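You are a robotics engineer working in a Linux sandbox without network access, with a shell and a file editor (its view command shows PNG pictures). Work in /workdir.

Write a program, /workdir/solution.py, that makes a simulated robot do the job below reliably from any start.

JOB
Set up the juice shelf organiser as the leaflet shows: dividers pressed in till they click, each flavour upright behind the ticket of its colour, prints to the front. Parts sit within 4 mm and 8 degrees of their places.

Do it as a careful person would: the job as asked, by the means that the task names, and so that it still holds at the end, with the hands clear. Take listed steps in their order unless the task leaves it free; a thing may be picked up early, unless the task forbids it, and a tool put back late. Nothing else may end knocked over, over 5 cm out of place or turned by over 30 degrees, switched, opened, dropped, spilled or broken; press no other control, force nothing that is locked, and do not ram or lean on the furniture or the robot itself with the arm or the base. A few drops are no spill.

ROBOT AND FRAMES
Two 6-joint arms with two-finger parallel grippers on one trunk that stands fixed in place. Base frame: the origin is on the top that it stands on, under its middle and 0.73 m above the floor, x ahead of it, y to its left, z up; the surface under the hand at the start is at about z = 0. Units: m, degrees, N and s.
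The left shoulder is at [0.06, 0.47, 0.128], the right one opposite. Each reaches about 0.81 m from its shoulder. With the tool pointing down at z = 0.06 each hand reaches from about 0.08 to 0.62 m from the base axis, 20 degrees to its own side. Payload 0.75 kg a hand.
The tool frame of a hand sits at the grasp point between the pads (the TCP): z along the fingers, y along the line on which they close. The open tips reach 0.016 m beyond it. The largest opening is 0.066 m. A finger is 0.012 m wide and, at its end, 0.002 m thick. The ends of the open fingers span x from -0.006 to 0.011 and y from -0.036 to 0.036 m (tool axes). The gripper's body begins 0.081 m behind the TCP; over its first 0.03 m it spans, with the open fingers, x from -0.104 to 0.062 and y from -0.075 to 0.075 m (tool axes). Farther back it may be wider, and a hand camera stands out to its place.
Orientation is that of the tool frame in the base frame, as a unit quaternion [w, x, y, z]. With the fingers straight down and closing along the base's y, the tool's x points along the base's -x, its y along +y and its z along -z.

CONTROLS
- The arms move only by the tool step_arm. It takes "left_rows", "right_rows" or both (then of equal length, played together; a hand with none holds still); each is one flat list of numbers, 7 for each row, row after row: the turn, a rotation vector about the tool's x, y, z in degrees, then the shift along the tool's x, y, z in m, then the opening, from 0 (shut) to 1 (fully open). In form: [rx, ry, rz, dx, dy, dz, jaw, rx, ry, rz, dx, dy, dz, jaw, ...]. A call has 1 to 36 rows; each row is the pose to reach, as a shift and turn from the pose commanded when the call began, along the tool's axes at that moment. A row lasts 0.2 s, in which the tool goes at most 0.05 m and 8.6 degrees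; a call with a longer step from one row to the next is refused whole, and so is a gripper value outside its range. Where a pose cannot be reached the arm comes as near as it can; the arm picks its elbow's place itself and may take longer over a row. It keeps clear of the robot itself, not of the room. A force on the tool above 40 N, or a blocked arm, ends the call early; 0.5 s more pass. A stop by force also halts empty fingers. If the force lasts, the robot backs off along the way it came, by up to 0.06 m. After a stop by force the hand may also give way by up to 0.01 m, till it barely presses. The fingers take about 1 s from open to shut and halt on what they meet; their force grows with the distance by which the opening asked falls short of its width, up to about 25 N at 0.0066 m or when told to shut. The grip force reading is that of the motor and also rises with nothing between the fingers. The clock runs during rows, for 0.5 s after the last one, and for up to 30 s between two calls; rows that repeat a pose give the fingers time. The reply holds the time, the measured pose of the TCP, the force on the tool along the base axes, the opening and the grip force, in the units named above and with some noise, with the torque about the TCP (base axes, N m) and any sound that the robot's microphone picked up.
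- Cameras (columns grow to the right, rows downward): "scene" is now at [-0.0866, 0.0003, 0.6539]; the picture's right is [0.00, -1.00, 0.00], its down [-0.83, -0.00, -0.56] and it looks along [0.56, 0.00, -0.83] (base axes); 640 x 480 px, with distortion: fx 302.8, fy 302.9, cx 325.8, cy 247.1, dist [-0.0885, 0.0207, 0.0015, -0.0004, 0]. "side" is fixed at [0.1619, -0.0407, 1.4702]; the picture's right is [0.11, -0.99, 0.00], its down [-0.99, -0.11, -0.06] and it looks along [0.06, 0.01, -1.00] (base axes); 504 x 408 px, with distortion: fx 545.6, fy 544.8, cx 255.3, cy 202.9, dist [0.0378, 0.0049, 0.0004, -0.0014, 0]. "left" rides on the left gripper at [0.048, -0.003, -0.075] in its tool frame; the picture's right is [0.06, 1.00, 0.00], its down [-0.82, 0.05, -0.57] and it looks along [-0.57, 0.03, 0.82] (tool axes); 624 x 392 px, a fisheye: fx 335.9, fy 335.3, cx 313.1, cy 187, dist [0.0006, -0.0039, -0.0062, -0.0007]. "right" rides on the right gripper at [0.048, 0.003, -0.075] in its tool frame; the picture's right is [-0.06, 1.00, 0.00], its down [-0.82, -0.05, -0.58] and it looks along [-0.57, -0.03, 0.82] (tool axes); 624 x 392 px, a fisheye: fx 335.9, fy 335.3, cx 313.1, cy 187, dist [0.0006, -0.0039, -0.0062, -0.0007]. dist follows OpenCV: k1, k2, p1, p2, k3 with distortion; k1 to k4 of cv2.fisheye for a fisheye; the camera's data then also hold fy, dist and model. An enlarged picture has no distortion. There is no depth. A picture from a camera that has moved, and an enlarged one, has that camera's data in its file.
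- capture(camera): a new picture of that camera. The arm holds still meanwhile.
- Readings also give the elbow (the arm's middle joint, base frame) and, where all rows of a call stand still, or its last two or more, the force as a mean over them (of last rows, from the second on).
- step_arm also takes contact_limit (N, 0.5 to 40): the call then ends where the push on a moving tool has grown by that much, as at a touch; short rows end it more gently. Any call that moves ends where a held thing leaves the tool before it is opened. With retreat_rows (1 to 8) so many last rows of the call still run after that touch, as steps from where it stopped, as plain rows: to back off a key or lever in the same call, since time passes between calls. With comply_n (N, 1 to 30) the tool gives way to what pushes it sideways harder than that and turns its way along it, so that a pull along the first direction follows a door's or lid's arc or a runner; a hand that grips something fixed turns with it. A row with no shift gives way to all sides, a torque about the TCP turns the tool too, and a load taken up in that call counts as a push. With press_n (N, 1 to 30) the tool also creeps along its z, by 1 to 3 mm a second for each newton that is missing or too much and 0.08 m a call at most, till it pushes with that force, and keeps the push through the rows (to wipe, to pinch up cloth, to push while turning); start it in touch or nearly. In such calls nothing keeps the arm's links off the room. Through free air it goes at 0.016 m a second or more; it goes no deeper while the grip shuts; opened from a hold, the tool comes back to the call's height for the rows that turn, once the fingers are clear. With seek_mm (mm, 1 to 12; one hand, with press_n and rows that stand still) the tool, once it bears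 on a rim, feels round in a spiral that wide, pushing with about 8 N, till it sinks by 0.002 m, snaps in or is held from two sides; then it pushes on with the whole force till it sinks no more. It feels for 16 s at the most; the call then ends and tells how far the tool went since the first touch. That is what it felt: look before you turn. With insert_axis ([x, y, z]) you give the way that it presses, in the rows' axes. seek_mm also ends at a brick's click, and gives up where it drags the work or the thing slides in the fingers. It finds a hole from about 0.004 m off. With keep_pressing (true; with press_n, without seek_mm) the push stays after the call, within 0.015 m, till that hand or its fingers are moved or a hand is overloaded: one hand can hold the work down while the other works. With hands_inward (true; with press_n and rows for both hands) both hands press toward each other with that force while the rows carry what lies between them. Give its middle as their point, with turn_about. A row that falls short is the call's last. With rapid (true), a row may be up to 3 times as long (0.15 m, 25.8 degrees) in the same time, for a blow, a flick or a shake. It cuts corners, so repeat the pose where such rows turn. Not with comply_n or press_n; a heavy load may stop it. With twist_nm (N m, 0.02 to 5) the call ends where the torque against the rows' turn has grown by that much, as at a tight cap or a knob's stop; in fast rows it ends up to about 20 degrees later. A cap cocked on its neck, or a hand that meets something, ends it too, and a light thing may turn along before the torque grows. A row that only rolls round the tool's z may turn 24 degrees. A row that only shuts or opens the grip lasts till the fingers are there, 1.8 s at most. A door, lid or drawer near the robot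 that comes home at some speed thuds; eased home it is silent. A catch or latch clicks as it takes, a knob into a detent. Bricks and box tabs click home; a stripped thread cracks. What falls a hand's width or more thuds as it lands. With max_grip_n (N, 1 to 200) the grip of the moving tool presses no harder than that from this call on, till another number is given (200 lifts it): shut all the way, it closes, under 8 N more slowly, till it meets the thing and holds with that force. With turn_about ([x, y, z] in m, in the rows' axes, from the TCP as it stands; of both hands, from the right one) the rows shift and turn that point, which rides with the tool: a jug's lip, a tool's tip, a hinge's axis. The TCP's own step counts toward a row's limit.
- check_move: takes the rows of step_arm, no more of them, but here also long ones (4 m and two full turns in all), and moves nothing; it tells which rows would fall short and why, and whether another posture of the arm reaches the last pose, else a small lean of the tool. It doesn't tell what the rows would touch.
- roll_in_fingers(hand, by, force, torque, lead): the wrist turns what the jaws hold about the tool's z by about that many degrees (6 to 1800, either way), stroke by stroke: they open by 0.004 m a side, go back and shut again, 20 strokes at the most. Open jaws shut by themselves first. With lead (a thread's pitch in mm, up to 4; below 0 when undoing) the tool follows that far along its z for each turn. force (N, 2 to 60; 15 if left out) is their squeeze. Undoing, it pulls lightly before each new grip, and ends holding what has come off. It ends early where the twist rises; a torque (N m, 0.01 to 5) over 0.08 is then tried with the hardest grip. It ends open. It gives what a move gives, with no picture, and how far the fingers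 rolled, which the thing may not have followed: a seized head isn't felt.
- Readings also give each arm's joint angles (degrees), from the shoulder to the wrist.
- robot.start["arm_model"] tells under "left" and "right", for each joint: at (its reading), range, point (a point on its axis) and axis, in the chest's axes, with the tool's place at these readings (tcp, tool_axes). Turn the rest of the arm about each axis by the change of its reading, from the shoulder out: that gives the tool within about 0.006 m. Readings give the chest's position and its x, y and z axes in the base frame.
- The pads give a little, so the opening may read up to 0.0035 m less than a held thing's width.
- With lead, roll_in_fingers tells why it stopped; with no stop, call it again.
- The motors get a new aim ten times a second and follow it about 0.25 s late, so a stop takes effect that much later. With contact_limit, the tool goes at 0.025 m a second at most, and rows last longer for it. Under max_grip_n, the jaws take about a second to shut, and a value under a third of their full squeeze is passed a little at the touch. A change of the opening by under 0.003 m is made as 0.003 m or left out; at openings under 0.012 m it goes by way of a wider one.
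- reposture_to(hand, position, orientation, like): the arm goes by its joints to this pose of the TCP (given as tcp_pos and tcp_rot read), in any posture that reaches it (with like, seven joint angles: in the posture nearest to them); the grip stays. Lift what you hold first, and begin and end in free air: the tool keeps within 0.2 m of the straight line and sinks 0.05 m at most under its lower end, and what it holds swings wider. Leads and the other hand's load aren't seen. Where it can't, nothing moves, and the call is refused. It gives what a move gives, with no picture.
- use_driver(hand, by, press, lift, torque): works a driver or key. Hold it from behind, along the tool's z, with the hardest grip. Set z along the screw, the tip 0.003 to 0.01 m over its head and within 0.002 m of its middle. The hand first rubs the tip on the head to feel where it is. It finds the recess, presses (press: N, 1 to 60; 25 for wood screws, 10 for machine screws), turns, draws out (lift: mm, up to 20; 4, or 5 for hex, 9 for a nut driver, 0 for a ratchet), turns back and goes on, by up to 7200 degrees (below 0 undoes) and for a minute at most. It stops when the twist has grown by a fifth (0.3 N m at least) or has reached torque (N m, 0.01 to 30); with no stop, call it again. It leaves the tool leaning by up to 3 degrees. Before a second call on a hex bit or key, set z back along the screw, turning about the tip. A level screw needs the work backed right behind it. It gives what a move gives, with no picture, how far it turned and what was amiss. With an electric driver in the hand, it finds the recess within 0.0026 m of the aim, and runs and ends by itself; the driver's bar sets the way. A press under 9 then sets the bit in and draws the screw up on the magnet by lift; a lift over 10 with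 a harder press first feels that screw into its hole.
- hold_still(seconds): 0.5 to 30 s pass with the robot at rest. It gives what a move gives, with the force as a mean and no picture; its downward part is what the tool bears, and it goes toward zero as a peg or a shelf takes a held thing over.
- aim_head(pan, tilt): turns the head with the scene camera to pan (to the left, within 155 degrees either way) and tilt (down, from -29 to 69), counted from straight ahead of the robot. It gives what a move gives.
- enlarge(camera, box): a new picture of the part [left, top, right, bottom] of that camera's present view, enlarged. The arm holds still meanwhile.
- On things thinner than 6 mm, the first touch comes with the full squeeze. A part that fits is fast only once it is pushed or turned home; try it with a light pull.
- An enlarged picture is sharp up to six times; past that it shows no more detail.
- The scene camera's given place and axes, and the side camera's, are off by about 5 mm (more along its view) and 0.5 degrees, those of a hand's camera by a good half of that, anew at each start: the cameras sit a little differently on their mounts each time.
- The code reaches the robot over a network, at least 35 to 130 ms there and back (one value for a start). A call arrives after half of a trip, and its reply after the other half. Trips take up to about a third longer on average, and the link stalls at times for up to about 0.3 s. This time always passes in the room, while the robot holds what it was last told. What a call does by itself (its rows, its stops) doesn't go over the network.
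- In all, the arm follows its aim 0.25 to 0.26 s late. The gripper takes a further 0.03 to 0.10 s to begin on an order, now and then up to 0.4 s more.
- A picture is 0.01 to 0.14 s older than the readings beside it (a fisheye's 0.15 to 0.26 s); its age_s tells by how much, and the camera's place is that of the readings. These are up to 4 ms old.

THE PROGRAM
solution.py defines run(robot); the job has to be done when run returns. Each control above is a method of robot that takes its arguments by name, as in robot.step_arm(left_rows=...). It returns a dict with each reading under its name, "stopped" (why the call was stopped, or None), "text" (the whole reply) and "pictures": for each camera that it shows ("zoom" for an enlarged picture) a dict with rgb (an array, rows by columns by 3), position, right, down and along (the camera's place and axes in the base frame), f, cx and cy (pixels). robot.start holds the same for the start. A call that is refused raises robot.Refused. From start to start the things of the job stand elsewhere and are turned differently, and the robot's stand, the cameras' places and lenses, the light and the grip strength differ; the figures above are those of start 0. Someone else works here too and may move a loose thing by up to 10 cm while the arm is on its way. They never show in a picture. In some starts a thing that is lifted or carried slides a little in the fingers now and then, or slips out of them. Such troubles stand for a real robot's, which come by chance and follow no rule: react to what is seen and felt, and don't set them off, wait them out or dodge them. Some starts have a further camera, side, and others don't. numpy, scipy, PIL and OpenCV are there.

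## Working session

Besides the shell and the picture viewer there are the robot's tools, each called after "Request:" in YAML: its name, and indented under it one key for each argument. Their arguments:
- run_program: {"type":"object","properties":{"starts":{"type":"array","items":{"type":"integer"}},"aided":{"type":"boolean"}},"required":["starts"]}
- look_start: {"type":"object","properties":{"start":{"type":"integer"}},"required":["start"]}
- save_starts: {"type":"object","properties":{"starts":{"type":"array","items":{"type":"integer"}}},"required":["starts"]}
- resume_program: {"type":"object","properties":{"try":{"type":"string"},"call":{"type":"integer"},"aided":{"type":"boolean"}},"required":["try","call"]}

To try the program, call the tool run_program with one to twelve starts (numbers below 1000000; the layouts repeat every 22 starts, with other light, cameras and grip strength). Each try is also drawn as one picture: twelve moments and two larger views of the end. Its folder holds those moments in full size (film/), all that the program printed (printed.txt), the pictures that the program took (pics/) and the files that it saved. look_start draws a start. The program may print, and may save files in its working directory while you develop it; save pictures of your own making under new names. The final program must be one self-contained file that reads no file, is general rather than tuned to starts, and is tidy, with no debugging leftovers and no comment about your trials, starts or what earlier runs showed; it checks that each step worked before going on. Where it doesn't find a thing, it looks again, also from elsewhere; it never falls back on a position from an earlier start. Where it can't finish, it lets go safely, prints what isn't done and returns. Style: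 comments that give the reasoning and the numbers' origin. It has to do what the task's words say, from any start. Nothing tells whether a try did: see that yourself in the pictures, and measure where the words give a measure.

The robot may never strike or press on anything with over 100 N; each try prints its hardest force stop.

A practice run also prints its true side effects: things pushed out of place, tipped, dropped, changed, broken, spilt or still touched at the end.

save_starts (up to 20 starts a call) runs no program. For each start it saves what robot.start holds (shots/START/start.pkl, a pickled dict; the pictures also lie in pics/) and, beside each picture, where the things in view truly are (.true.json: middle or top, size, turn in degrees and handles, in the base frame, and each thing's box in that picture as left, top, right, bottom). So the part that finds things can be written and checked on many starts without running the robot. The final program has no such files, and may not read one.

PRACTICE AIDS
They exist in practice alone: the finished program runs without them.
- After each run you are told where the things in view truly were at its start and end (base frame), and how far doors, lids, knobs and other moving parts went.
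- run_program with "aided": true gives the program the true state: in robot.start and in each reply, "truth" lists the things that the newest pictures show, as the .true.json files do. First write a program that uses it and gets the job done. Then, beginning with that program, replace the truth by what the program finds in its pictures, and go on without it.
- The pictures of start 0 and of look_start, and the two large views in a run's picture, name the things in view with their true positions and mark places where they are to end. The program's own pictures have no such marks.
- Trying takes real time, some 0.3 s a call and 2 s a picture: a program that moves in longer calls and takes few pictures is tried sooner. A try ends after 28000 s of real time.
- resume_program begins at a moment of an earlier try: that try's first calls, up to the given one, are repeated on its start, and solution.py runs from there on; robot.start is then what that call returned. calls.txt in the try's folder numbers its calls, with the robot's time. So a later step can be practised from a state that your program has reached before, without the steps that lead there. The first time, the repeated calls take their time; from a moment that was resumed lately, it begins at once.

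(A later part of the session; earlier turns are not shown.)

```bash
cd /workdir && cat src/a_math.py src/c_parts.py src/e_clear.py
```

```text
import collections
import copy
import functools
import itertools
import math

import cv2
import numpy as np
from scipy.optimize import least_squares
from scipy.spatial import ConvexHull, cKDTree
from scipy.spatial.transform import Rotation

# ------------------------------------------------------------------ poses
# A pose is a 4 x 4 matrix.  Lengths are metres and angles radians, unless a name says otherwise.

MM = 1e-3
DEG = math.pi / 180
EX, EY, EZ = np.eye(3)


def unit(v):
    v = np.asarray(v, float)
    return v / np.maximum(np.linalg.norm(v, axis=-1, keepdims=True), 1e-12)


def rot(vector):
    return cv2.Rodrigues(np.asarray(vector, float))[0]


def rotvec(R):
    return Rotation.from_matrix(R[:3, :3]).as_rotvec()


def pose(R=None, p=(0, 0, 0)):
    T = np.eye(4)
    if R is not None:
        T[:3, :3] = R
    T[:3, 3] = p
    return T


def shift(x=0.0, y=0.0, z=0.0):
    return pose(None, (x, y, z))


def turn(axis, angle):
    return pose(rot(np.asarray(axis, float) * angle))


def flat_pose(x, y, z, yaw):
    return pose(rot(EZ * yaw), (x, y, z))


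def inv(T):
    return pose(T[:3, :3].T, -T[:3, :3].T @ T[:3, 3])


def apply(T, points):
    return np.asarray(points, float) @ T[:3, :3].T + T[:3, 3]


def nudge(T, d):
    """T shifted by d[:3] and turned about its own origin by d[3:], both in the outer axes."""
    return pose(rot(d[3:]) @ T[:3, :3], T[:3, 3] + d[:3])


def between(A, B):
    """The nudge that takes A to B."""
    return np.r_[B[:3, 3] - A[:3, 3], rotvec(B[:3, :3] @ A[:3, :3].T)]


def apart(A, B):
    """Distance and angle between two poses."""
    d = between(A, B)
    return np.linalg.norm(d[:3]), np.linalg.norm(d[3:])


def level_part(T):
    return flat_pose(T[0, 3], T[1, 3], 0, yaw_of(T))


def yaw_of(T):
    return math.atan2(T[1, 0], T[0, 0])


def tilt_of(T):
    return math.acos(min(1.0, max(-1.0, T[2, 2])))


def wrap(angle):
    return (angle + math.pi) % (2 * math.pi) - math.pi


# ------------------------------------------------------------------ the things of the job
# Sizes are in millimetres and were measured in enlarged pictures of the parts.  Every part has its origin in the
# middle of its underside, z up and its front towards -y, as it will stand in the deck.

LANES = (-66, 0, 66)
SLOTS = (-99, -33, 33, 99)
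FLAVOURS = ("guava", "litchi", "orange")
HOLDER_SOCKETS = ((85, -25), (85, 45), (85, 115))
RACK_SLOTS = (3, -33, -69, -105)
BAR_SLOTS = (75, 0, -75)


def ring_lines(middle, u, v, sides):
    """A light disc, drawn on the face that looks along u x v."""
    m, u, v = (np.array(a, float) * MM for a in (middle, u, v))
    rim = [math.cos(a) * u + math.sin(a) * v for a in np.linspace(0, 2 * math.pi, sides + 1)]
    return [(m + a, m + b, unit(np.cross(u, v)), unit(a + b), 1) for a, b in zip(rim, rim[1:])]


def deck_shape():
    lines = []
    for x in LANES:
        for side in (-14, 14):
            lines += frame_lines((x + side, 6, 16.2), (2, 0, 0), (0, 66, 0), 1)
        # The holes' dark walls begin under a chamfer of 1.6 mm.
        lines += frame_lines((x, -66, 14.4), (25.3, 0, 0), (0, 2.3, 0), -1)
        lines += frame_lines((x, 36, 14.4), (8.3, 0, 0), (0, 11.3, 0), -1)
    for x in SLOTS:
        lines += frame_lines((x, 0, 14.4), (2.3, 0, 0), (0, 70.3, 0), -1)
    return Shape([block(-112, 112, -80, 80, 0, 16)], lines)


def tray_shape(stock=()):
    lines = [line for x, y in HOLDER_SOCKETS for line in frame_lines((x, y, 20.1), (9.9, 0, 0), (0, 12.9, 0), -1)]
    return Shape([block(-130, 130, -150, 150, 0, 8), block(-109, 109, -116, -94, 8, 22),
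                  block(-113.3, 11.3, -12.4, 142.6, 8, 22), block(68, 102, -45, 135, 8, 20), *stock], lines, crisp=True)


def carton_shape():
    lines = []
    for s in (-1, 1):
        lines += ring_lines((0, 19 * s, 65), (-19 * s, 0, 0), (0, 0, 19), 16)
        lines += frame_lines((23.5 * s, 0, 66), (0, 15 * s, 0), (0, 0, 19), 1)
        for a, b, n in (((-22, 19, 25.5), (22, 19, 25.5), EY), ((23.5, -17.5, 25.5), (23.5, 17.5, 25.5), EX)):
            lines.append((np.array(a) * [s, s, 1] * MM, np.array(b) * [s, s, 1] * MM, s * n, EZ, 1))
    return Shape([block(-23.5, 23.5, -19, 19, 0, 120, 1.5)], lines)


def carton_marks():
    """Points on a carton with their normals, and whether each has the flavour's colour (1) or is pale (0)."""
    rows = [(x, y, 120, 0, 0, 1, 1) for x, y in ((0, 0), (-13, 11), (13, -11), (0, 10), (0, -10))]
    for s in (-1, 1):
        wide = [(x, z, 1) for x in (-17, 0, 17) for z in (33, 92, 114)] + [(-19, 14, 0), (19, 14, 0), (0, 4, 0)]
        wide += [(16 * math.cos(a), 65 + 16 * math.sin(a), 0) for a in np.radians([0, 135, 180, 225, 270, 315])]
        rows += [(-s * x, 19 * s, z, 0, s, 0, own) for x, z, own in wide]
        narrow = [(y, z, own) for y in (-10, 0, 10) for z, own in ((12, 0), (36, 1), (55, 0), (76, 0), (98, 1))]
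        rows += [(23.5 * s, y, z, s, 0, 0, own) for y, z, own in narrow]
    return np.array(rows, float) * [MM, MM, MM, 1, 1, 1, 1]


def finger_shape(side):
    """One finger of a shut hand, in the tool's frame: the wedge of the last 50 mm, the loop and the carriage."""
    def piece(*levels):
        return Solid(np.array([(x, side * y, z) for z, xs, ys in levels for x in xs for y in ys]) * MM)

    wedge = ((16, (-1.4, 8.5), (-0.1, 1.4)), (-34, (-20.6, 18.5), (5.1, 23.8)))
    shape = Shape([piece(*wedge), piece(wedge[1], (-50, (-27, 28), (6.5, 27.5)), (-62, (-26, 28), (7, 27.5))),
                   piece((-62, (-20, 20), (7, 27)), (-82, (-20, 20), (7, 27)))])
    # Only the wedge's straight edges are exact enough to measure by.
    shape.samples = shape.samples[(shape.samples[:, 16] == 0) & (shape.samples[:, 2] > -33 * MM)]
    return shape


def plate_across_y(half_thickness, outline):
    return Solid(np.array([(x, y, z) for x, z in outline for y in (-half_thickness, half_thickness)]) * MM)


DECK, TRAY, CARTON, CARTON_MARKS = deck_shape(), tray_shape(), carton_shape(), carton_marks()
BOARD = Shape([block(-130, 130, -150, 150, 0, 8)], crisp=True)
WOOD_PATCH = Shape(BOARD.solids, shade=1)
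DIVIDER = Shape([prism(2, [(-69.5, 0.5), (69.5, 0.5), (69.5, 35.8), (53.8, 51.5), (-53.8, 51.5), (-69.5, 35.8)], 0.5)])
TICKET = Shape([block(-25, 25, -2, 2, 0, 46, 0.5)])
STOCKED = tray_shape([Solid(part.solids[0].core + np.array([x, y, 8]) * MM, 0.5 * MM)
                      for part, xs, y in ((DIVIDER, RACK_SLOTS, 65), (TICKET, BAR_SLOTS, -105)) for x in xs])
STOP = Shape([block(-18, 18, -14, -10, 10.5, 72.5, 1), block(-18, 18, -14, 14, 10.5, 15.5, 1),
              block(-8, 8, -11, 11, 0, 12, 1), prism(3, [(-11, 14), (12.3, 14), (12.3, 15.5), (-11, 55)], 0.7)],
             shade=-1)
# An A3 sheet; its dark rectangle is the view from above, with the lanes' colours in it.
LEAFLET = Shape([block(-210, 210, 0, 3, 0, 297)], frame_lines((150.5, 0, 65), (45.5, 0, 0), (0, 0, 32.5), -1) +
                [line for x in (-150, 50) for line in frame_lines((x, 0, 74), (50.3, 0, 0), (0, 0, 65.5))] +
                frame_lines((150, 0, 74), (50.3, 0, 0), (0, 0, 65.5))[::2])
LEAFLET_LEAN = 30 * DEG
FINGERS = {side: finger_shape(side) for side in (-1, 1)}
# The rail, the body, the hand camera on its stalk, and the housing opposite on its bracket.
PALM = Shape([block(-28, 22, -75, 75, -106, -80), block(-40, 30, -23, 23, -140, -86),
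              plate_across_y(9, [(40, -85), (51, -74), (62, -85), (51, -96), (22, -93), (22, -85)]),
              plate_across_y(23, [(-76, -143), (-61, -118), (-101, -95), (-118, -123)]),
              block(-72, -38, -15, 15, -138, -113)])


def column(radius, z0, z1):
    """An upright eight-sided block, in millimetres."""
    angles = np.radians(22.5 + 45 * np.arange(8))
    return Solid(np.array([(1.083 * radius * math.cos(a), 1.083 * radius * math.sin(a), z)
                           for a in angles for z in (z0, z1)]) * MM)


# The rest of the robot, a little larger than it looks in the scene camera.
WRIST = Shape([column(38, -228, -140)])
FOREARM = Shape([block(-32, 32, -36, 36, -28, 275)])
UPPER_ARM = Shape([block(-28, 28, -38, 38, -25, 325), block(-28, 92, -38, 38, 268, 332)])
PEDESTAL = Shape([column(103, 0, 12), column(72, 0, 84), column(54, 84, 158), block(-200, -60, -58, 58, 0, 76)])
POST_FOOT, POST = Shape([column(53, 0, 45)]), Shape([column(32, 0, 600)])
WALL = Shape([block(-1000, 1000, 185, 300, 0, 900)])  # from the leaflet's foot
# ------------------------------------------------------------------ clearances


def distinct(directions, count):
    """The directions without repeats or opposites, filled up with copies to `count`."""
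    kept = []
    for d in directions:
        if all(abs(d @ other) < 0.9998 for other in kept):
            kept.append(d)
    return np.resize(kept[:count], (count, 3))


@functools.lru_cache(maxsize=None)
def packed(shape):
    """For each piece of a shape 16 corners, then 8 face normals and 6 edge directions; and the pieces' radii."""
    rows = [np.vstack([np.resize(s.core, (16, 3)), distinct(s.planes[:, :3], 8),
                       distinct([unit(b - a) for a, b, _, _ in s.edges], 6)]) for s in shape.solids]
    return np.array(rows), np.array([s.radius for s in shape.solids])


class Pieces:
    """The convex pieces of some bodies, laid out so that many pairs can be tested at once."""

    def __init__(self, bodies):
        self.owners = [body for body in bodies for _ in body.shape.solids]
        self.rows = np.concatenate([packed(b.shape)[0] @ b.T[:3, :3].T for b in bodies] + [np.zeros((0, 30, 3))])
        self.rows[:, :16] += np.reshape([body.T[:3, 3] for body in self.owners], (-1, 1, 3))
        self.radius = np.concatenate([packed(b.shape)[1] + b.margin for b in bodies] + [np.zeros(0)])
        self.low = self.rows[:, :16].min(1) - self.radius[:, None]
        self.high = self.rows[:, :16].max(1) + self.radius[:, None]

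    def gaps(self, other, within):
        """The pairs of pieces that may be nearer than `within`, and their gaps along the best parting axis."""
        boxes = np.maximum(self.low[:, None] - other.high[None], other.low[None] - self.high[:, None]).max(2)
        i, j = np.nonzero(boxes < within)
        a, b = self.rows[i], other.rows[j]
        crossed = np.cross(a[:, 24:, None], b[:, None, 24:]).reshape(-1, 36, 3)
        crossed = unit(np.where((crossed ** 2).sum(2, keepdims=True) < 1e-8, EZ, crossed))
        axes = np.concatenate([a[:, 16:24], b[:, 16:24], crossed], 1).transpose(0, 2, 1)
        pa, pb = a[:, :16] @ axes, b[:, :16] @ axes
        gap = np.maximum(pa.min(1) - pb.max(1), pb.min(1) - pa.max(1)).max(1)
        return i, j, gap - self.radius[i] - other.radius[j]

    def gap(self, bodies, within=0.03):
        """The least gap between these pieces and the bodies, up to `within`; below zero where they overlap."""
        return Pieces(bodies).gaps(self, within)[2].min(initial=within)

    def each_gap(self, bodies, within=0.03):
        """The same for each of these pieces."""
        _, j, gap = Pieces(bodies).gaps(self, within)
        out = np.full(len(self.owners), within)
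        np.minimum.at(out, j, gap)
        return out

    def near(self, bodies, within):
        """Those of the owners that are nearer to the bodies than `within`."""
        _, j, gap = Pieces(bodies).gaps(self, within)
        return list({id(self.owners[k]): self.owners[k] for k in j[gap < within]}.values())
```

```bash
cd /workdir && cat src/f_arm.py src/g_route.py
```

```text
# ------------------------------------------------------------------ the arms
# Joint angles are counted as the right arm reads them: waist, shoulder, elbow, forearm roll, wrist bend, tool roll.

UPPER, FORE, HAND = np.array([0.06, 0, 0.3]), 0.3, 0.2  # link lengths, from robot.start["arm_model"]
FULL_OPENING = 66 * MM
PADS = np.array([3.5, 0, 13]) * MM  # where the fingertips bear, in the tool's frame
# The joints' ranges less a few degrees.  The elbow and the wrist stay bent, since they are singular when straight.
LOW, HIGH = np.radians([(-170, -98, 22, -168, 12, -168), (170, 66, 168, 168, 120, 168)])


class Trouble(Exception):
    """A step didn't work out; the table has to be looked at again."""


def links(q):
    """The poses of the upper arm, the forearm, the wrist and the tool, from the shoulder."""
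    waist = turn(EZ, q[0])
    upper = waist @ turn(EY, q[1])
    fore = upper @ pose(rot(EY * q[2]), UPPER)
    wrist = fore @ pose(rot(EZ * q[3]), FORE * EZ) @ pose(rot(EY * q[4])) @ shift(z=HAND)
    return upper, fore, wrist, wrist @ turn(EZ, q[5])


def joints_for(T):
    """The joint angles that put the tool at T, from the shoulder.  Out of reach, the elbow comes out straight."""
    wrist = T[:3, 3] - HAND * T[:3, 2]
    upper, slant = np.linalg.norm(UPPER), math.atan2(UPPER[0], UPPER[2])
    bend = math.acos(np.clip((wrist @ wrist - upper ** 2 - FORE ** 2) / (2 * upper * FORE), -1, 1))
    waist = math.atan2(wrist[1], wrist[0])
    shoulder = (math.atan2(math.hypot(*wrist[:2]), wrist[2]) - slant -
                math.atan2(FORE * math.sin(bend), upper + FORE * math.cos(bend)))
    M = (rot(EZ * waist) @ rot(EY * (shoulder + bend + slant))).T @ T[:3, :3]
    return np.array([waist, shoulder, bend + slant, math.atan2(M[1, 2], M[0, 2]), math.acos(np.clip(M[2, 2], -1, 1)),
                     math.atan2(M[2, 1], -M[2, 0])])


def loads(q, payload=0.0):
    """The moments of the links' weights on each joint, in kg m."""
    upper, fore, wrist, tool = links(q)
    elbow, centre = fore[:3, 3], apply(tool, -HAND * EZ)
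    masses = ((elbow / 2, 0.8), ((elbow + centre) / 2, 0.8), (apply(tool, (-0.02, 0, -0.11)), 0.9),
              (tool[:3, 3], payload))
    hinges = ((0 * EZ, EZ), (0 * EZ, upper[:3, 1]), (elbow, upper[:3, 1]), (centre, fore[:3, 2]),
              (centre, wrist[:3, 1]), (centre, tool[:3, 2]))
    out = np.zeros(6)
    for k, (point, axis) in enumerate(hinges):
        lever = sum(mass * (place - point) for place, mass in masses[min(max(k - 1, 0), 2):])
        out[k] = lever[0] * axis[1] - lever[1] * axis[0]
    return out


def filled_in(path, step):
    return np.vstack([np.linspace(a, b, 2 + int(np.abs(b - a).max() / step))[:-1] for a, b in zip(path, path[1:])] +
                     [path[-1]])


def paced(path, speed):
    """The joint angles for each row along a path, at up to `speed` m/s and easing in and out."""
    fine = filled_in(path, 4 * DEG)
    tools = [links(q)[3] for q in fine]
    # In rows of 0.2 s; turning is paced as if the tool swung a point 0.27 m away.
    along = np.r_[0, np.cumsum([max(d, 0.27 * a) / (0.2 * speed) + 1e-9 for d, a in map(apart, tools, tools[1:])])]
    count = math.ceil(along[-1]) + 3
    pace = np.minimum(np.minimum(np.arange(1, count + 1) / 2, (np.arange(count, 0, -1) / 4) ** 1.5), 1)
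    stops = along[-1] * np.cumsum(pace) / pace.sum()
    return np.array([np.interp(stops, along, column) for column in fine.T]).T


def hand_bodies(T, opening):
    fingers = [Body(FINGERS[side], T @ shift(y=side * opening / 2)) for side in (-1, 1)]
    return fingers + [Body(PALM, T, margin=3 * MM)]


class Arm:
    """One arm: where its tool truly is for given readings, and how to bring the readings to wanted values."""
    # How far the motors give under a moment (per kg m), and half of the dead band that friction makes.
    SAG = np.radians([0, 1.7, 0.85, 4, 4, 10])
    BAND = np.radians([0.12, 0.95, 0.4, 0.13, 0.2, 0.2])
    # Spreads of the unknowns: the joints' zeros, the shoulder's place and lean, the links' bending, the tool's seat.
    SPREAD = np.r_[[3 * DEG] * 6, 12 * MM, 12 * MM, 4 * MM, [0.3 * DEG] * 2, [0.8 * DEG] * 4, [MM] * 3, [0.3 * DEG] * 2]

    def __init__(self, robot, hand):
        self.robot, self.hand, self.side = robot, hand, 1 if hand == "left" else -1
        self.shoulder = shift(*np.add(robot.start["arm_model"][hand]["point"][1], robot.start["chest position"]))
        self.errors, self.sightings = np.zeros(len(self.SPREAD)), []
        self.local = np.eye(4)  # what the last picture showed the model to be off by
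        self.camera_error = np.eye(4)
        self.jaw, self.clicked = 1.0, False
        self.held = self.grip = None
        self.way_out = []  # poses that lead back into free air
        self.lead = np.c_[np.zeros(6), self.BAND]  # for each joint: a steady offset, and the dead band
        self.doubt = np.array([np.diag([(0.3 * band) ** 2] * 2) for band in self.BAND])
        self.way = np.zeros(6)
        self.take(robot.start)
        self.aim, self.in_step = self.read, False
        self.fisheye = robot.start["pictures"][hand]
        self.fisheye_mount = inv(self.read) @ camera_pose(self.fisheye)

    def take(self, reply):
        self.reply = reply
        self.clicked |= any(line.startswith("heard") and ("snap" in line or "click" in line)
                            for line in reply["text"].splitlines())
        self.read = pose(Rotation.from_quat(np.roll(reply[self.hand + "_tcp_rot"], -1)).as_matrix(),
                         reply[self.hand + "_tcp_pos"])
        self.q = joints_for(inv(self.shoulder) @ self.read)
        self.opening = reply[self.hand + "_gripper_width"]

    # -- the model

    def parts(self, errors=None):
        e = self.errors if errors is None else errors
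        base = self.shoulder @ pose(rot((e[9], e[10], 0)), e[6:9])
        return base, e[:6], np.r_[0, e[11:15], 0], pose(rot((e[18], e[19], 0)), e[15:18])

    def modelled(self, q, errors=None):
        base, zeros, bending, seat = self.parts(errors)
        return base @ links(q + zeros + bending * loads(q))[3] @ seat

    def tool_at(self, q):
        return self.local @ self.modelled(q)

    @property
    def T(self):
        return self.tool_at(self.q)

    def joints(self, T):
        """The readings at which the tool is truly at T, or None if they are out of range."""
        base, zeros, bending, seat = self.parts()
        true = joints_for(inv(self.local @ base) @ T @ inv(seat))
        q = true - zeros - bending * loads(true - zeros)
        return q if (q >= LOW).all() and (q <= HIGH).all() and true[2] > LOW[2] - 3 * DEG else None

    def learn(self, q, T, covariance):
        """Adds a sighting of the tool at T for the readings q, and fits the model to all sightings."""
        floor = np.diag([0.25 * MM] * 3 + [0.08 * DEG] * 3) ** 2  # what the model can't describe
        self.sightings.append((q, T, np.linalg.cholesky(np.linalg.inv(covariance + floor)).T))

        def misfit(x):
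            return np.concatenate([x] + [W @ between(T, self.modelled(q, x * self.SPREAD)) for q, T, W in self.sightings])

        self.errors = least_squares(misfit, self.errors / self.SPREAD, loss="soft_l1", f_scale=2, max_nfev=12).x * self.SPREAD
        self.local = np.eye(4)

    def arm_bodies(self, q):
        base, zeros, _, _ = self.parts()
        return [Body(shape, base @ T, margin=8 * MM) for shape, T in zip((UPPER_ARM, FOREARM, WRIST), links(q + zeros))]

    def bodies(self):
        """All of the arm as it is now, with its pedestal and what it holds."""
        pedestal = Body(PEDESTAL, shift(*self.parts()[0][:2, 3]), margin=3 * MM)
        load = [self.load.at(self.T @ self.load.T)] if self.held else []
        return [pedestal] + self.arm_bodies(self.q) + hand_bodies(self.T, self.opening) + load

    @property
    def load(self):
        """What it holds, in the tool's frame."""
        return self.held and self.held.at(inv(self.grip.tool))

    # -- moving

    def aim_for(self, q, way):
        """The pose to command so that the joints come to rest at q, having moved the given way (-1 to 1)."""
        payload = 0.2 if self.held and self.held.shape is CARTON else 0.0
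        return self.shoulder @ links(q - self.SAG * loads(q, payload) + self.lead[:, 0] + self.lead[:, 1] * way)[3]

    def play(self, aims, **options):
        """Commands the poses, one to a row, and returns why it was stopped, if it was."""
        steps = [self.aim]
        for T in aims:
            d = between(steps[-1], T)
            count = math.ceil(max(np.linalg.norm(d[:3]) / 0.048, np.linalg.norm(d[3:]) / (8.3 * DEG), 1))
            steps += [nudge(T, d * (k + 1 - count) / count) for k in range(count)]
        for first in range(1, len(steps), 36):
            moves = [inv(self.aim) @ T for T in steps[first:first + 36]]
            rows = [float(x) for D in moves for x in (*rotvec(D) / DEG, *D[:3, 3], self.jaw)]
            self.take(self.robot.step_arm(**{self.hand + "_rows": rows}, **options))
            self.aim = steps[first + len(moves) - 1]
            if self.reply["stopped"] or "press_n" in options:
                # The robot has changed its commanded pose by an unknown amount; the readings are the best guess.
                self.way = np.zeros(6)
                self.aim, self.in_step = self.aim_for(self.q, self.way), False
                self.doubt[:, 0, 0] += self.BAND ** 2
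                return self.reply["stopped"]
        return None

    def reposture(self, q):
        """Goes by the joints, which also makes the robot's commanded pose known again."""
        self.lead[:, 0], self.way = 0, np.zeros(6)
        T = self.aim_for(q, self.way)
        like = np.insert(np.degrees(q) * [-self.side, 1, 1, -self.side, 1, -self.side], 2, 0)
        self.take(self.robot.reposture_to(hand=self.hand, position=T[:3, 3].tolist(), like=like.tolist(),
                                          orientation=np.roll(Rotation.from_matrix(T[:3, :3]).as_quat(), 1).tolist()))
        self.aim, self.in_step = T, not self.reply["stopped"]

    def follow(self, *legs, speed=0.18, free=True, relax=True, **options):
        """Moves along paths of joint angles.  Each joint is led by its dead band while it moves, and let go to the
        band's middle at the end, or it would creep on.  In free air the lead is learned from where it ends."""
        start, aims, last = self.q, [], self.q
        for q in [q for leg, first in zip(legs, [start] + [leg[-1] for leg in legs]) for q in paced([first, *leg], speed)]:
            self.way, last = np.clip(self.way + (q - last) / (0.03 * DEG), -1, 1), q
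            aims.append(self.aim_for(q, self.way))
        way = self.way
        aims += aims[-1:] * 2
        if relax:
            self.way = np.zeros(6)
            aims.append(self.aim_for(last, self.way))
        stopped = self.play(aims, **options)
        if stopped:
            raise Trouble(stopped)
        for k in np.flatnonzero(np.abs(way) > 0.99) if free else ():
            self.doubt[k, 0, 0] += (self.BAND[k] * min(0.25, 0.06 + 0.5 * np.abs(last - start).max())) ** 2
            h = np.array([1, way[k]])
            gain = self.doubt[k] @ h / (h @ self.doubt[k] @ h + (0.02 * DEG + 0.04 * self.BAND[k]) ** 2)
            self.lead[k] += gain * np.clip(last[k] - self.q[k], -self.BAND[k], self.BAND[k])
            self.lead[k, 1] = np.clip(self.lead[k, 1], 0.3 * self.BAND[k], 1.8 * self.BAND[k])
            self.doubt[k] -= np.outer(gain, h @ self.doubt[k])

    def line(self, T, start=None):
        """The joint path of a straight move to T, or None if some of it is out of reach."""
        start = self.T if start is None else start
        d = between(start, T)
        count = 1 + int(max(np.linalg.norm(d[:3]) / 0.012, np.linalg.norm(d[3:]) / (6 * DEG)))
        path = [self.joints(nudge(start, d * (k + 1) / count)) for k in range(count)]
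        if any(q is None for q in path) or np.abs(np.diff(path, axis=0)).max(initial=0) > 40 * DEG:
            return None
        return path

    def go(self, *poses, **options):
        """Straight moves from pose to pose."""
        legs = [self.line(T, start) for start, T in zip((self.T,) + poses, poses)]
        if not all(legs):
            raise Trouble(f"the {self.hand} arm can't reach")
        self.follow(*legs, **options)

    def settle(self, T, within=0.4 * MM):
        """Corrects the tool's place till the readings put it at T; height counts half."""
        for _ in range(4):
            d, q = between(self.T, T), self.joints(T)
            if q is None or np.linalg.norm(d[:3] * [1, 1, 0.5]) < within and np.linalg.norm(d[3:]) < 0.4 * DEG:
                break
            self.follow([q], speed=0.05)

    def fingers(self, opening, newtons=200):
        self.jaw = float(np.clip(opening / FULL_OPENING, 0, 1))
        self.play([self.aim] * 2, max_grip_n=newtons)

    # -- its camera

    def picture(self, point=None, radius=0.0):
        """An enlarged picture around a point, or of the widest square.  Its rig is the tool, as the model has it."""
        height, width = self.fisheye["rgb"].shape[:2]
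        middle, half = np.array([width, height]) / 2, height / 2
        if point is not None:
            c = apply(inv(self.T @ self.camera_error @ self.fisheye_mount), point)
            # In a fisheye, the distance from the middle of the picture is the angle from its axis.
            middle = (unit(c[:2]) * math.atan2(math.hypot(*c[:2]), c[2]) * self.fisheye["f"] +
                      [self.fisheye["cx"], self.fisheye["cy"]])
            half = np.clip(math.atan2(radius, np.linalg.norm(c)) * self.fisheye["f"], 60, half)
        zoom = self.robot.enlarge(camera=self.hand, box=box_around(middle, half, half, width, height))["pictures"]["zoom"]
        # The joints creep, and the camera's place is a fresh reading of them.
        self.q = joints_for(inv(self.shoulder) @ camera_pose(zoom) @ inv(self.fisheye_mount))
        return View(zoom["rgb"], zoom["f"], (zoom["cx"], zoom["cy"]), Rig(self.modelled(self.q)),
                    self.camera_error @ self.fisheye_mount)


def box_around(middle, half_width, half_height, width, height):
    u, v = np.clip(middle, (half_width, half_height), (width - half_width, height - half_height))
    return [round(float(x)) for x in (u - half_width, v - half_height, u + half_width, v + half_height)]
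# ------------------------------------------------------------------ ways through free air

TALLEST = 0.14  # a carton on the deck, with a little to spare


class Space:
    """What one arm has to keep clear of."""

    def __init__(self, arm, bodies):
        self.arm, self.things = arm, Pieces(bodies)
        self.pedestal = Pieces(arm.bodies()[:1])

    def hand_gap(self, T, opening, load=None):
        """The least gap of the hand, and of a load (a body in the tool's frame), from the things and the top."""
        bodies = hand_bodies(T, opening) + ([load.at(T @ load.T)] if load else [])
        pieces = Pieces(bodies)
        return min(pieces.low[:, 2].min(), *(pieces.gaps(other, 0.03)[2].min(initial=0.03)
                                             for other in (self.things, self.pedestal)))

    def arm_gap(self, q):
        upper, fore, wrist = self.arm.arm_bodies(q)
        return min(self.things.gap([upper, fore, wrist]), self.pedestal.gap([wrist]), wrist.corners[:, 2].min())

    def gap(self, q, opening, load=None):
        T = self.arm.tool_at(q)
        upper, fore, _ = self.arm.arm_bodies(q)
        hand = hand_bodies(T, opening) + ([load.at(T @ load.T)] if load else [])
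        return min(self.hand_gap(T, opening, load), self.arm_gap(q), Pieces([upper, fore]).gap(hand) + 8 * MM)

    def passes(self, path, opening, load, margin, ends):
        """Whether a path keeps the margin.  Near an end (place, gap) that has less, it only has to draw away."""
        fine = filled_in(path, 1.5 * DEG)
        since, last = 1.0, self.arm.tool_at(fine[0])
        for q in fine:
            T = self.arm.tool_at(q)
            distance, angle = apart(last, T)
            since, last = since - distance - 0.15 * angle, T
            if since < 0 or q is fine[0]:
                gap = self.gap(q, opening, load)
                needed = min([margin] + [g + 0.12 * np.linalg.norm(T[:3, 3] - p) - MM for p, g in ends])
                if gap < needed:
                    return False
                since = max(4 * MM, gap - 0.5 * needed)
        return True

    def raised(self, q, height, opening, load):
        """A straight way up till all of the hand and its load is above `height`; drawn in, if the reach needs it."""
        T = self.arm.tool_at(q)
        bodies = hand_bodies(T, opening) + ([load.at(T @ load.T)] if load else [])
        rise = height - Pieces(bodies).low[:, 2].min()
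        if rise < 3 * MM:
            return [q]
        inward = unit((self.arm.shoulder[:3, 3] - T[:3, 3]) * [1, 1, 0])
        for drawn in (0, 0.02, 0.04, 0.07, 0.1, 0.14, -0.05):
            path = self.arm.line(shift(*rise * EZ + drawn * inward) @ T, T)
            if path:
                return [q] + path
        return None

    def route(self, start, goal, opening, load=None, margin=15 * MM):
        """Legs of a clear path between two postures, or None: straight, over the things, or by way of a third place."""
        ends = [(self.arm.tool_at(q)[:3, 3], self.gap(q, opening, load)) for q in (start, goal)]

        def clear(*path):
            return self.passes(path, opening, load, margin, ends)

        far = np.linalg.norm(ends[0][0] - ends[1][0]) > 0.08
        if not far and clear(start, goal):
            return [[goal]]
        # Things may have been moved, but none is taller than a carton, so a long way is safest above that height.
        ways = []
        for height in (TALLEST + 0.015, TALLEST + 0.04, TALLEST + 0.08, 0.11, 0.085, 0.0):
            up, down = (self.raised(q, height, opening, load) for q in (start, goal))
            if up and down and clear(*up, up[-1]) and clear(*down, down[-1]):
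                ways.append((up, down))
                if clear(up[-1], down[-1]):
                    return [leg for leg in (up[1:], down[-1:], down[-2::-1]) if len(leg)]
        random = np.random.default_rng(0)
        for (up, down), _ in itertools.product(ways[:2], range(25)):
            via = up[-1] + (down[-1] - up[-1]) * random.uniform(0, 1, 6)
            via = np.clip(via + random.normal(0, 1, 6) * [0.15, 0.1, 0.15, 0.1, 0.2, 0.3] - [0, 0.15, 0, 0, 0, 0], LOW, HIGH)
            if self.gap(via, opening, load) > margin and clear(up[-1], via, down[-1]):
                return [leg for leg in (up[1:], [via], down[-1:], down[-2::-1]) if len(leg)]
        return None
```

```bash
cd /workdir && cat src/h_world.py
```

```text
# ------------------------------------------------------------------ what is known of the table


def pointing_down(x, y, z, yaw=0.0):
    return flat_pose(x, y, z, yaw) @ turn(EY, math.pi)


class Head:
    """The scene camera.  It is aimed once, so that its pose can be learned."""

    def __init__(self, robot):
        self.robot = robot
        robot.aim_head(pan=0, tilt=58)  # from the top's near edge to the leaflet's head
        self.wide = robot.capture(camera="scene")["pictures"]["scene"]
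        self.nominal = camera_pose(self.wide)
        self.rig = Rig(self.nominal)

    def enlarged(self, box):
        zoom = self.robot.enlarge(camera="scene", box=box)["pictures"]["zoom"]
        return View(zoom["rgb"], zoom["f"], (zoom["cx"], zoom["cy"]), self.rig, inv(self.nominal) @ camera_pose(zoom))

    def picture(self, point, radius):
        c = apply(inv(self.rig.T), point)
        xy, (k1, k2) = c[:2] / c[2], self.wide["dist"][:2]
        uv = xy * (1 + k1 * (xy @ xy) + k2 * (xy @ xy) ** 2) * self.wide["f"] + [self.wide["cx"], self.wide["cy"]]
        half = min(200, max(40, radius / c[2] * self.wide["f"]))
        return self.enlarged(box_around(uv, 4 * half / 3, half, *self.wide["rgb"].shape[1::-1]))

    def whole_table(self):
        """Twelve enlarged pictures as one; those in the middle come first and set the brightness."""
        cells = sorted(itertools.product(range(4), range(3)), key=lambda c: abs(c[0] - 1.5) + 0.6 * abs(c[1] - 1))
        tiles = [self.enlarged([34 + 144 * i, 70 + 108 * j, 184 + 144 * i, 182 + 108 * j]) for i, j in cells]
        return reproject(tiles, self.rig, np.eye(4), 1100, (1100, 660), (2200, 1210))


class World:
    """The robot, and where the things are believed to be."""

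    def __init__(self, robot):
        self.arms = [Arm(robot, "left"), Arm(robot, "right")]
        for arm in self.arms:
            arm.reposture(arm.joints(self.parking(arm)))
        self.head = Head(robot)
        self.fixed = [Body(POST_FOOT, np.eye(4), margin=5 * MM), Body(POST, np.eye(4), margin=10 * MM)]
        self.deck = self.tray = self.board = self.leaflet = self.table = None
        self.things, self.lanes = [], FLAVOURS
        self.missing = [Body(CARTON, None, name + " carton", name) for name in FLAVOURS * 2]
        self.missing += [Body(STOP, None, "back stop", "stop") for _ in LANES]

    @property
    def flats(self):
        return [body for body in (self.deck, self.tray, self.board) if body]

    def bodies(self, *without):
        return [b for b in self.flats + [self.leaflet] + self.things if b and b not in without]

    def robot_bodies(self):
        return [body for arm in self.arms for body in arm.bodies()] + self.fixed[:1]

    def other(self, arm):
        return self.arms[arm is self.arms[0]]

    def space(self, arm, *without):
        return Space(arm, self.bodies(*without) + self.fixed + self.other(arm).bodies())

    def move_flat(self, flat, T):
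        for body in self.things:
            if body.on is flat:
                body.T = T @ inv(flat.T) @ body.T
        flat.T = T

    def add(self, body):
        body.on = next((flat for flat in self.flats if level_at(body.middle, [flat]) > 0), None)
        self.things.append(body)

    def lose(self, body):
        self.things = [b for b in self.things if b is not body]
        self.missing.append(body)

    # -- moving about

    def travel(self, arm, T, margin=15 * MM):
        goal, space, opening = arm.joints(T), self.space(arm), max(arm.opening, arm.jaw * FULL_OPENING)
        for least in (margin, margin / 2) if goal is not None else ():
            legs = space.route(arm.q, goal, opening, arm.load, least)
            if legs:
                arm.local = np.eye(4) if apart(arm.T, T)[0] > 0.05 else arm.local
                return arm.follow(*legs)
        raise Trouble(f"no clear way for the {arm.hand} hand")

    @staticmethod
    def parking(arm):
        """Out to the side, where the arm hides nothing of the table from the head."""
        return pointing_down(0.27, 0.48 * arm.side, 0.28)

    def park(self, arm):
        if apart(arm.T, self.parking(arm))[0] > 0.03:
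            self.travel(arm, self.parking(arm))
        if not arm.in_step:
            arm.reposture(arm.q)

    # -- looking with the head

    def picture_table(self):
        for arm in self.arms:
            self.park(arm)
        self.table = None
        self.table = self.head.whole_table()
        self.table.blockers = self.robot_bodies()
        return self.table

    def first_survey(self):
        view = self.picture_table()
        deck = find_deck(view)
        tray, board = find_tray_and_board(view, [deck[1]])
        if min(deck[0], tray[0]) < 0.45:
            raise Trouble("can't make out the deck and the tray")
        level_camera(view, [fit for fit in (deck, tray, board) if fit and fit[0] > 0.55])
        self.deck, self.tray, self.board = deck[1], Body(TRAY, tray[1].T, "tray"), board and board[1]
        self.leaflet = find_leaflet(view, self.flats)[1]
        self.leaflet.margin = 3 * MM
        self.fixed.append(Body(WALL, level_part(self.leaflet.T), margin=0.01))
        for body in stock_on(self.tray.T):
            self.add(body)
        self.search(view)
        # A ticket's colour is in the band along its top; the leaflet's view from above shows each lane's.
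        tickets = [body for body in self.things if body.shape is TICKET]
        bands = [patch_on(ticket.T, (-22, 22), -2.4, (33, 42)) for ticket in tickets]
        for ticket, name in zip(tickets, flavours_at(view, bands, self.things)):
            ticket.name, ticket.tint = name + " ticket", name
        panels = [patch_on(self.leaflet.T, (x - 7, x + 7), -0.5, (42, 68)) for x in (125, 151.5, 178)]
        self.lanes = flavours_at(view, panels, self.things)
        view.made.clear()

    def search(self, view):
        """Looks for the things that are missing."""
        for shape in (CARTON, STOP):
            wanted = [body.tint for body in self.missing if body.shape is shape]
            for found in find_loose(view, wanted, self.bodies(), self.bodies() if shape is STOP else self.flats):
                body = next(b for b in self.missing if b.shape is shape and b.tint == found.tint)
                self.missing.remove(body)
                body.T = found.T
                self.add(body)
                if shape is CARTON:
                    turn_dot_back(view, body, self.bodies())

    def survey(self):
        """Checks that each thing is where it is believed to be, and looks for those that aren't."""
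        view = self.picture_table()
        for flat in self.flats:
            others = self.bodies(flat)
            share, found, loose = best_fit(view, flat.shape, [flat.T], others, flat.name, (6, 4, 3, 3))
            if share < 0.6:
                others = [b for b in others if b.on is not flat]
                share, found, loose = max((share, found, loose), find_again(view, flat, others), key=lambda f: f[0])
            if share > 0.4:
                self.move_flat(flat, moved_for(view, found, loose.T))
        for body in list(self.things):
            trial, others = body.at(body.T), self.bodies(body)
            if seen_share(view, body, others) > 0.35:
                align([view], [trial], others, [trial], [near_to(trial, body.T, 2 * MM, 1.5 * DEG)], (6, 4, 3, 3), 250)
                if evidence([view], trial, others)[1] < 0.15:
                    self.lose(body)
        self.search(view)
        view.made.clear()

    # -- looking with a hand

    def fix_rig(self, view, flat, spread):
        """Fits the camera's pose to a flat thing and the parts that stand in its slots.  Returns whether it could."""
        others, guess = self.bodies(), view.rig.T
        seen = [flat] + [b for b in self.things if b.on is flat and b.shape in (DIVIDER, TICKET) and tilt_of(b.T) < DEG]

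        def tried(T):
            view.rig.T = T
            align([view], seen, others, [view.rig], [near_to(view.rig, guess, *spread)], (10, 6, 4, 3, 3), 400)
            share, count = support([view], flat, others, 1.6)
            return share * (count > 25), view.rig.T

        found = [tried(guess)]
        if found[0][0] < 0.8:
            view.rig.T = guess
            cameras = slide(view, seen, others, 70, np.radians([-2, 0, 2]), (0.98, 1, 1.02), 4)
            found += [tried(camera @ inv(view.mount)) for camera in cameras]
        share, T = max(found, key=lambda f: f[0])
        view.rig.T = T if share > 0.58 else guess
        return share > 0.58

    def look(self, arm, flat=None, point=None):
        """A picture from the hand.  A flat thing in it tells the tool's height and lean, and where that thing lies."""
        view = arm.picture(point, 1.0)
        modelled, arm.local = view.rig.T, np.eye(4)
        view.blockers = hand_bodies(modelled, arm.opening)[:2] + arm.bodies()[7:]
        if flat:
            if not self.fix_rig(view, flat, ((6 * MM, 6 * MM, 2 * MM), (0.3 * DEG, 0.3 * DEG, 2 * DEG))):
                raise Trouble(f"the {flat.name} isn't where it was")
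            T = level_part(modelled @ inv(view.rig.T) @ flat.T)
            view.rig.T = T @ inv(flat.T) @ view.rig.T
            self.move_flat(flat, T)
            arm.local = view.rig.T @ inv(modelled)
        view.blockers = hand_bodies(arm.T, arm.opening)[:2]
        return view

    def head_view(self, point, flat):
        """The head's close view of a place by a flat thing, as a list that is empty if it can't be matched to that."""
        view = self.head.picture(point, 0.1).on(Rig(self.head.rig.T))
        view.blockers = self.robot_bodies()
        matched = self.fix_rig(view, flat, (3 * MM, (0.1 * DEG, 0.1 * DEG, 0.5 * DEG)))
        view.blockers = [body for arm in self.arms for body in arm.bodies()[:7]]
        return [view] if matched else []

    def look_at(self, arm, body):
        """Finds a thing's pose from close by, before the hand goes for it."""
        slotted = body.on and body.shape in (DIVIDER, TICKET) and tilt_of(body.T) < 5 * DEG
        view = self.look(arm, body.on if slotted or body.on is self.deck else None, body.middle)
        was, others = body.T, self.bodies(body)
        if slotted:
            share = best_of([view], body, [was], others, lambda b: [near_to(b, was, 0.6 * MM, 0.5 * DEG)], (6, 4, 3, 3))
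        else:
            share = self.refit(view, body)
        if share < 0.3:
            self.lose(body)
            raise Trouble(f"the {body.name} isn't where it was")
        if body.shape is CARTON:
            turn_dot_back(view, body, others)

    def refit(self, view, body):
        """Fits a loose thing that is within 2 cm or so of its believed pose."""
        was, others = body.T, self.bodies(body)

        def beliefs(trial):
            return [near_to(trial, trial.T, 10 * MM, 6 * DEG), rests(trial, others, 1.5 * MM)]

        reach = min(150, 0.025 * view.f / np.linalg.norm(body.middle - view.T[:3, 3]))
        cameras = slide(view, [body], others, reach, np.radians([-6, -3, 0, 3, 6]), (0.94, 0.97, 1, 1.03, 1.06), 4)
        share = best_of([view], body, [was] + [view.T @ inv(camera) @ was for camera in cameras], others, beliefs)
        tipped = [nudge(body.T, np.r_[0, 0, 0, s * axis * 4 * DEG]) for axis in body.T[:3, :2].T for s in (-1, 1)]
        top = apply(body.T, body.shape.corners.max(0) * EZ)
        tipped = [shift(*top - apply(T, body.shape.corners.max(0) * EZ)) @ T for T in tipped]
        return best_of([view], body, [body.T] + tipped, others, beliefs) if share < 0.6 else share

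    def look_in_hand(self, arm, views):
        """Finds how the held thing sits in the fingers.  It may have swung about the pads or slid down."""
        T, body, others = arm.T, arm.held, self.bodies()
        pads, was = T @ shift(*PADS), T @ inv(arm.grip.tool)

        def beliefs(trial):
            spread = np.array([4 * MM, 0.6 * MM, 4 * MM, 1.5 * DEG, 7 * DEG, 1.5 * DEG])
            return [([trial], lambda P: between(np.eye(4), inv(pads) @ P @ inv(was) @ pads) / spread)]

        def slid(angles, drops):
            return [shift(z=-drop * MM) @ pads @ turn(EY, a * DEG) @ inv(pads) @ was for a in angles for drop in drops]

        share = best_of(views, body, slid((0, -4, 4), (0, 4)), others, beliefs)
        if share < 0.55:
            share = best_of(views, body, [body.T] + slid((0, -5, 5, -10, 10, -16, 16, -24, 24), (0, 5, 10)), others, beliefs)
        if share > 0.2:
            arm.grip = arm.grip._replace(tool=inv(body.T) @ T)
        return share

    # -- learning the arms

    def viewpoints(self, arm, target, count):
        """Postures, as unlike as can be, from which the hand's camera sees a point from above the cartons."""
        space, found = self.space(arm), []
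        sight = unit([-0.42, 0, 1])  # a line of sight that passes between the open fingertips
        outward = unit((target - arm.shoulder[:3, 3]) * [1, 1, 0])
        for distance in (0.29, 0.34, 0.4):
            for yaw, lean, aside in itertools.product(range(0, 360, 30), (-20, 0, 20, 35), (-20, 0, 20)):
                R = rot(np.cross(outward, EZ) * lean * DEG + outward * aside * DEG) @ pointing_down(0, 0, 0, yaw * DEG)[:3, :3]
                T = pose(R, target - R @ (distance * sight + arm.fisheye_mount[:3, 3]))
                q = arm.joints(T)
                if q is not None and T[2, 3] > TALLEST + 0.06 and (R @ sight)[2] < -0.7 and space.gap(q, FULL_OPENING) > 0.029:
                    found.append(q)
            if len(found) > 8 * count:
                break
        found = np.reshape(found, (-1, 6))
        chosen = [found[np.abs(found[:, 3:] - [0, 1.5, 0]).sum(1).argmin()]] if len(found) else []
        while len(chosen) < min(count, len(found)):
            gaps = np.linalg.norm((found[:, None] - chosen) * [1, 1, 1, 1, 1, 0.3], axis=2).min(1)
            chosen.append(found[gaps.argmax()])
        return sorted(chosen, key=lambda q: q[5] * np.sign(np.mean(chosen, axis=0)[5] - arm.q[5] + 1e-6))

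    def sight_camera(self, arm, view, anchor):
        """Finds the tool's pose from one of its pictures of a flat thing, for the arm's model."""
        guess, known = view.rig.T, len(arm.sightings)
        seen = [b for b in self.bodies(self.leaflet) if b is anchor or known == 0]
        reach, rolls = (170, np.arange(-8, 9, 2)) if known == 0 else (60, np.arange(-4, 5, 2))
        best = (0.0, None, None)
        for camera in slide(view, seen, self.bodies(), reach, np.radians(rolls), (0.92, 0.96, 1, 1.04, 1.08), 3):
            view.rig.T = camera @ inv(view.mount)
            beliefs = [near_to(view.rig, guess, 0.02, 4 * DEG)]
            align([view], seen, self.bodies(), [view.rig], beliefs, (16, 10, 6), most=300)
            covariance = align([view], [anchor], self.bodies(), [view.rig], beliefs, (4, 3, 3))
            share, count = support([view], anchor, self.bodies())
            best = max(best, (share * (count > 100), view.rig.T, covariance), key=lambda b: b[0])
        share, T, covariance = best
        if share > 0.6:
            if anchor is not self.deck:
                # Only the height and the tilt count in full: the head can't place it exactly beside the deck.
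                lever = np.cross(EZ, T[:3, 3] - anchor.T[:3, 3])
                loose = np.array([np.r_[4 * MM * EX, 0, 0, 0], np.r_[4 * MM * EY, 0, 0, 0], np.r_[lever, EZ] * 0.5 * DEG])
                covariance = covariance + loose.T @ loose
            return T, covariance
        return None

    def seat_camera(self, arm, views):
        """Finds how the camera sits on the hand, from the open fingers.  They alone stay sharp in the mean picture."""
        here = shift(z=1)  # any place off the top will do
        mean = np.mean([view.rgb for view in views], axis=0).astype(np.uint8)
        view = View(mean, views[0].f, views[0].centre, Rig(here), inv(arm.camera_error) @ views[0].mount)
        fingers = hand_bodies(here, arm.opening)[:2]
        found = []
        for camera in slide(view, fingers, fingers, 60, (-0.01, 0, 0.01), np.arange(0.88, 1.16, 0.02), 3):
            view.rig.T = camera @ inv(view.mount)
            align([view], fingers, fingers, [view.rig], [near_to(view.rig, here, 6 * MM, 0.4 * DEG)], (12, 6, 3, 3, 3))
            found.append((sum(support([view], finger, fingers)[0] for finger in fingers), view.rig.T))
        arm.camera_error = inv(here) @ max(found, key=lambda f: f[0])[1]

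    def calibrate(self, arm):
        """The readings are some degrees off.  Pictures of the deck and of the nearer plate tell by how much."""
        arm.fingers(FULL_OPENING)
        plate = min(self.flats[1:], key=lambda body: np.linalg.norm(body.middle - arm.shoulder[:3, 3]))
        shots = []
        for anchor, count in ((self.deck, 4), (plate, 2)):
            for q in self.viewpoints(arm, anchor.middle, count):
                self.travel(arm, arm.tool_at(q), 0.028)
                shots.append((arm.picture(), arm.q, anchor))
        self.seat_camera(arm, [view for view, _, _ in shots])
        for view, q, anchor in shots:
            view.rig.T, view.mount = arm.modelled(q), arm.camera_error @ view.mount
            view.blockers = hand_bodies(view.rig.T, arm.opening)[:2]
            sighting = self.sight_camera(arm, view, anchor)
            if sighting:
                arm.learn(q, *sighting)
        if len(arm.sightings) < 3:
            raise Trouble(f"the {arm.hand} hand's camera doesn't make out the deck")
```

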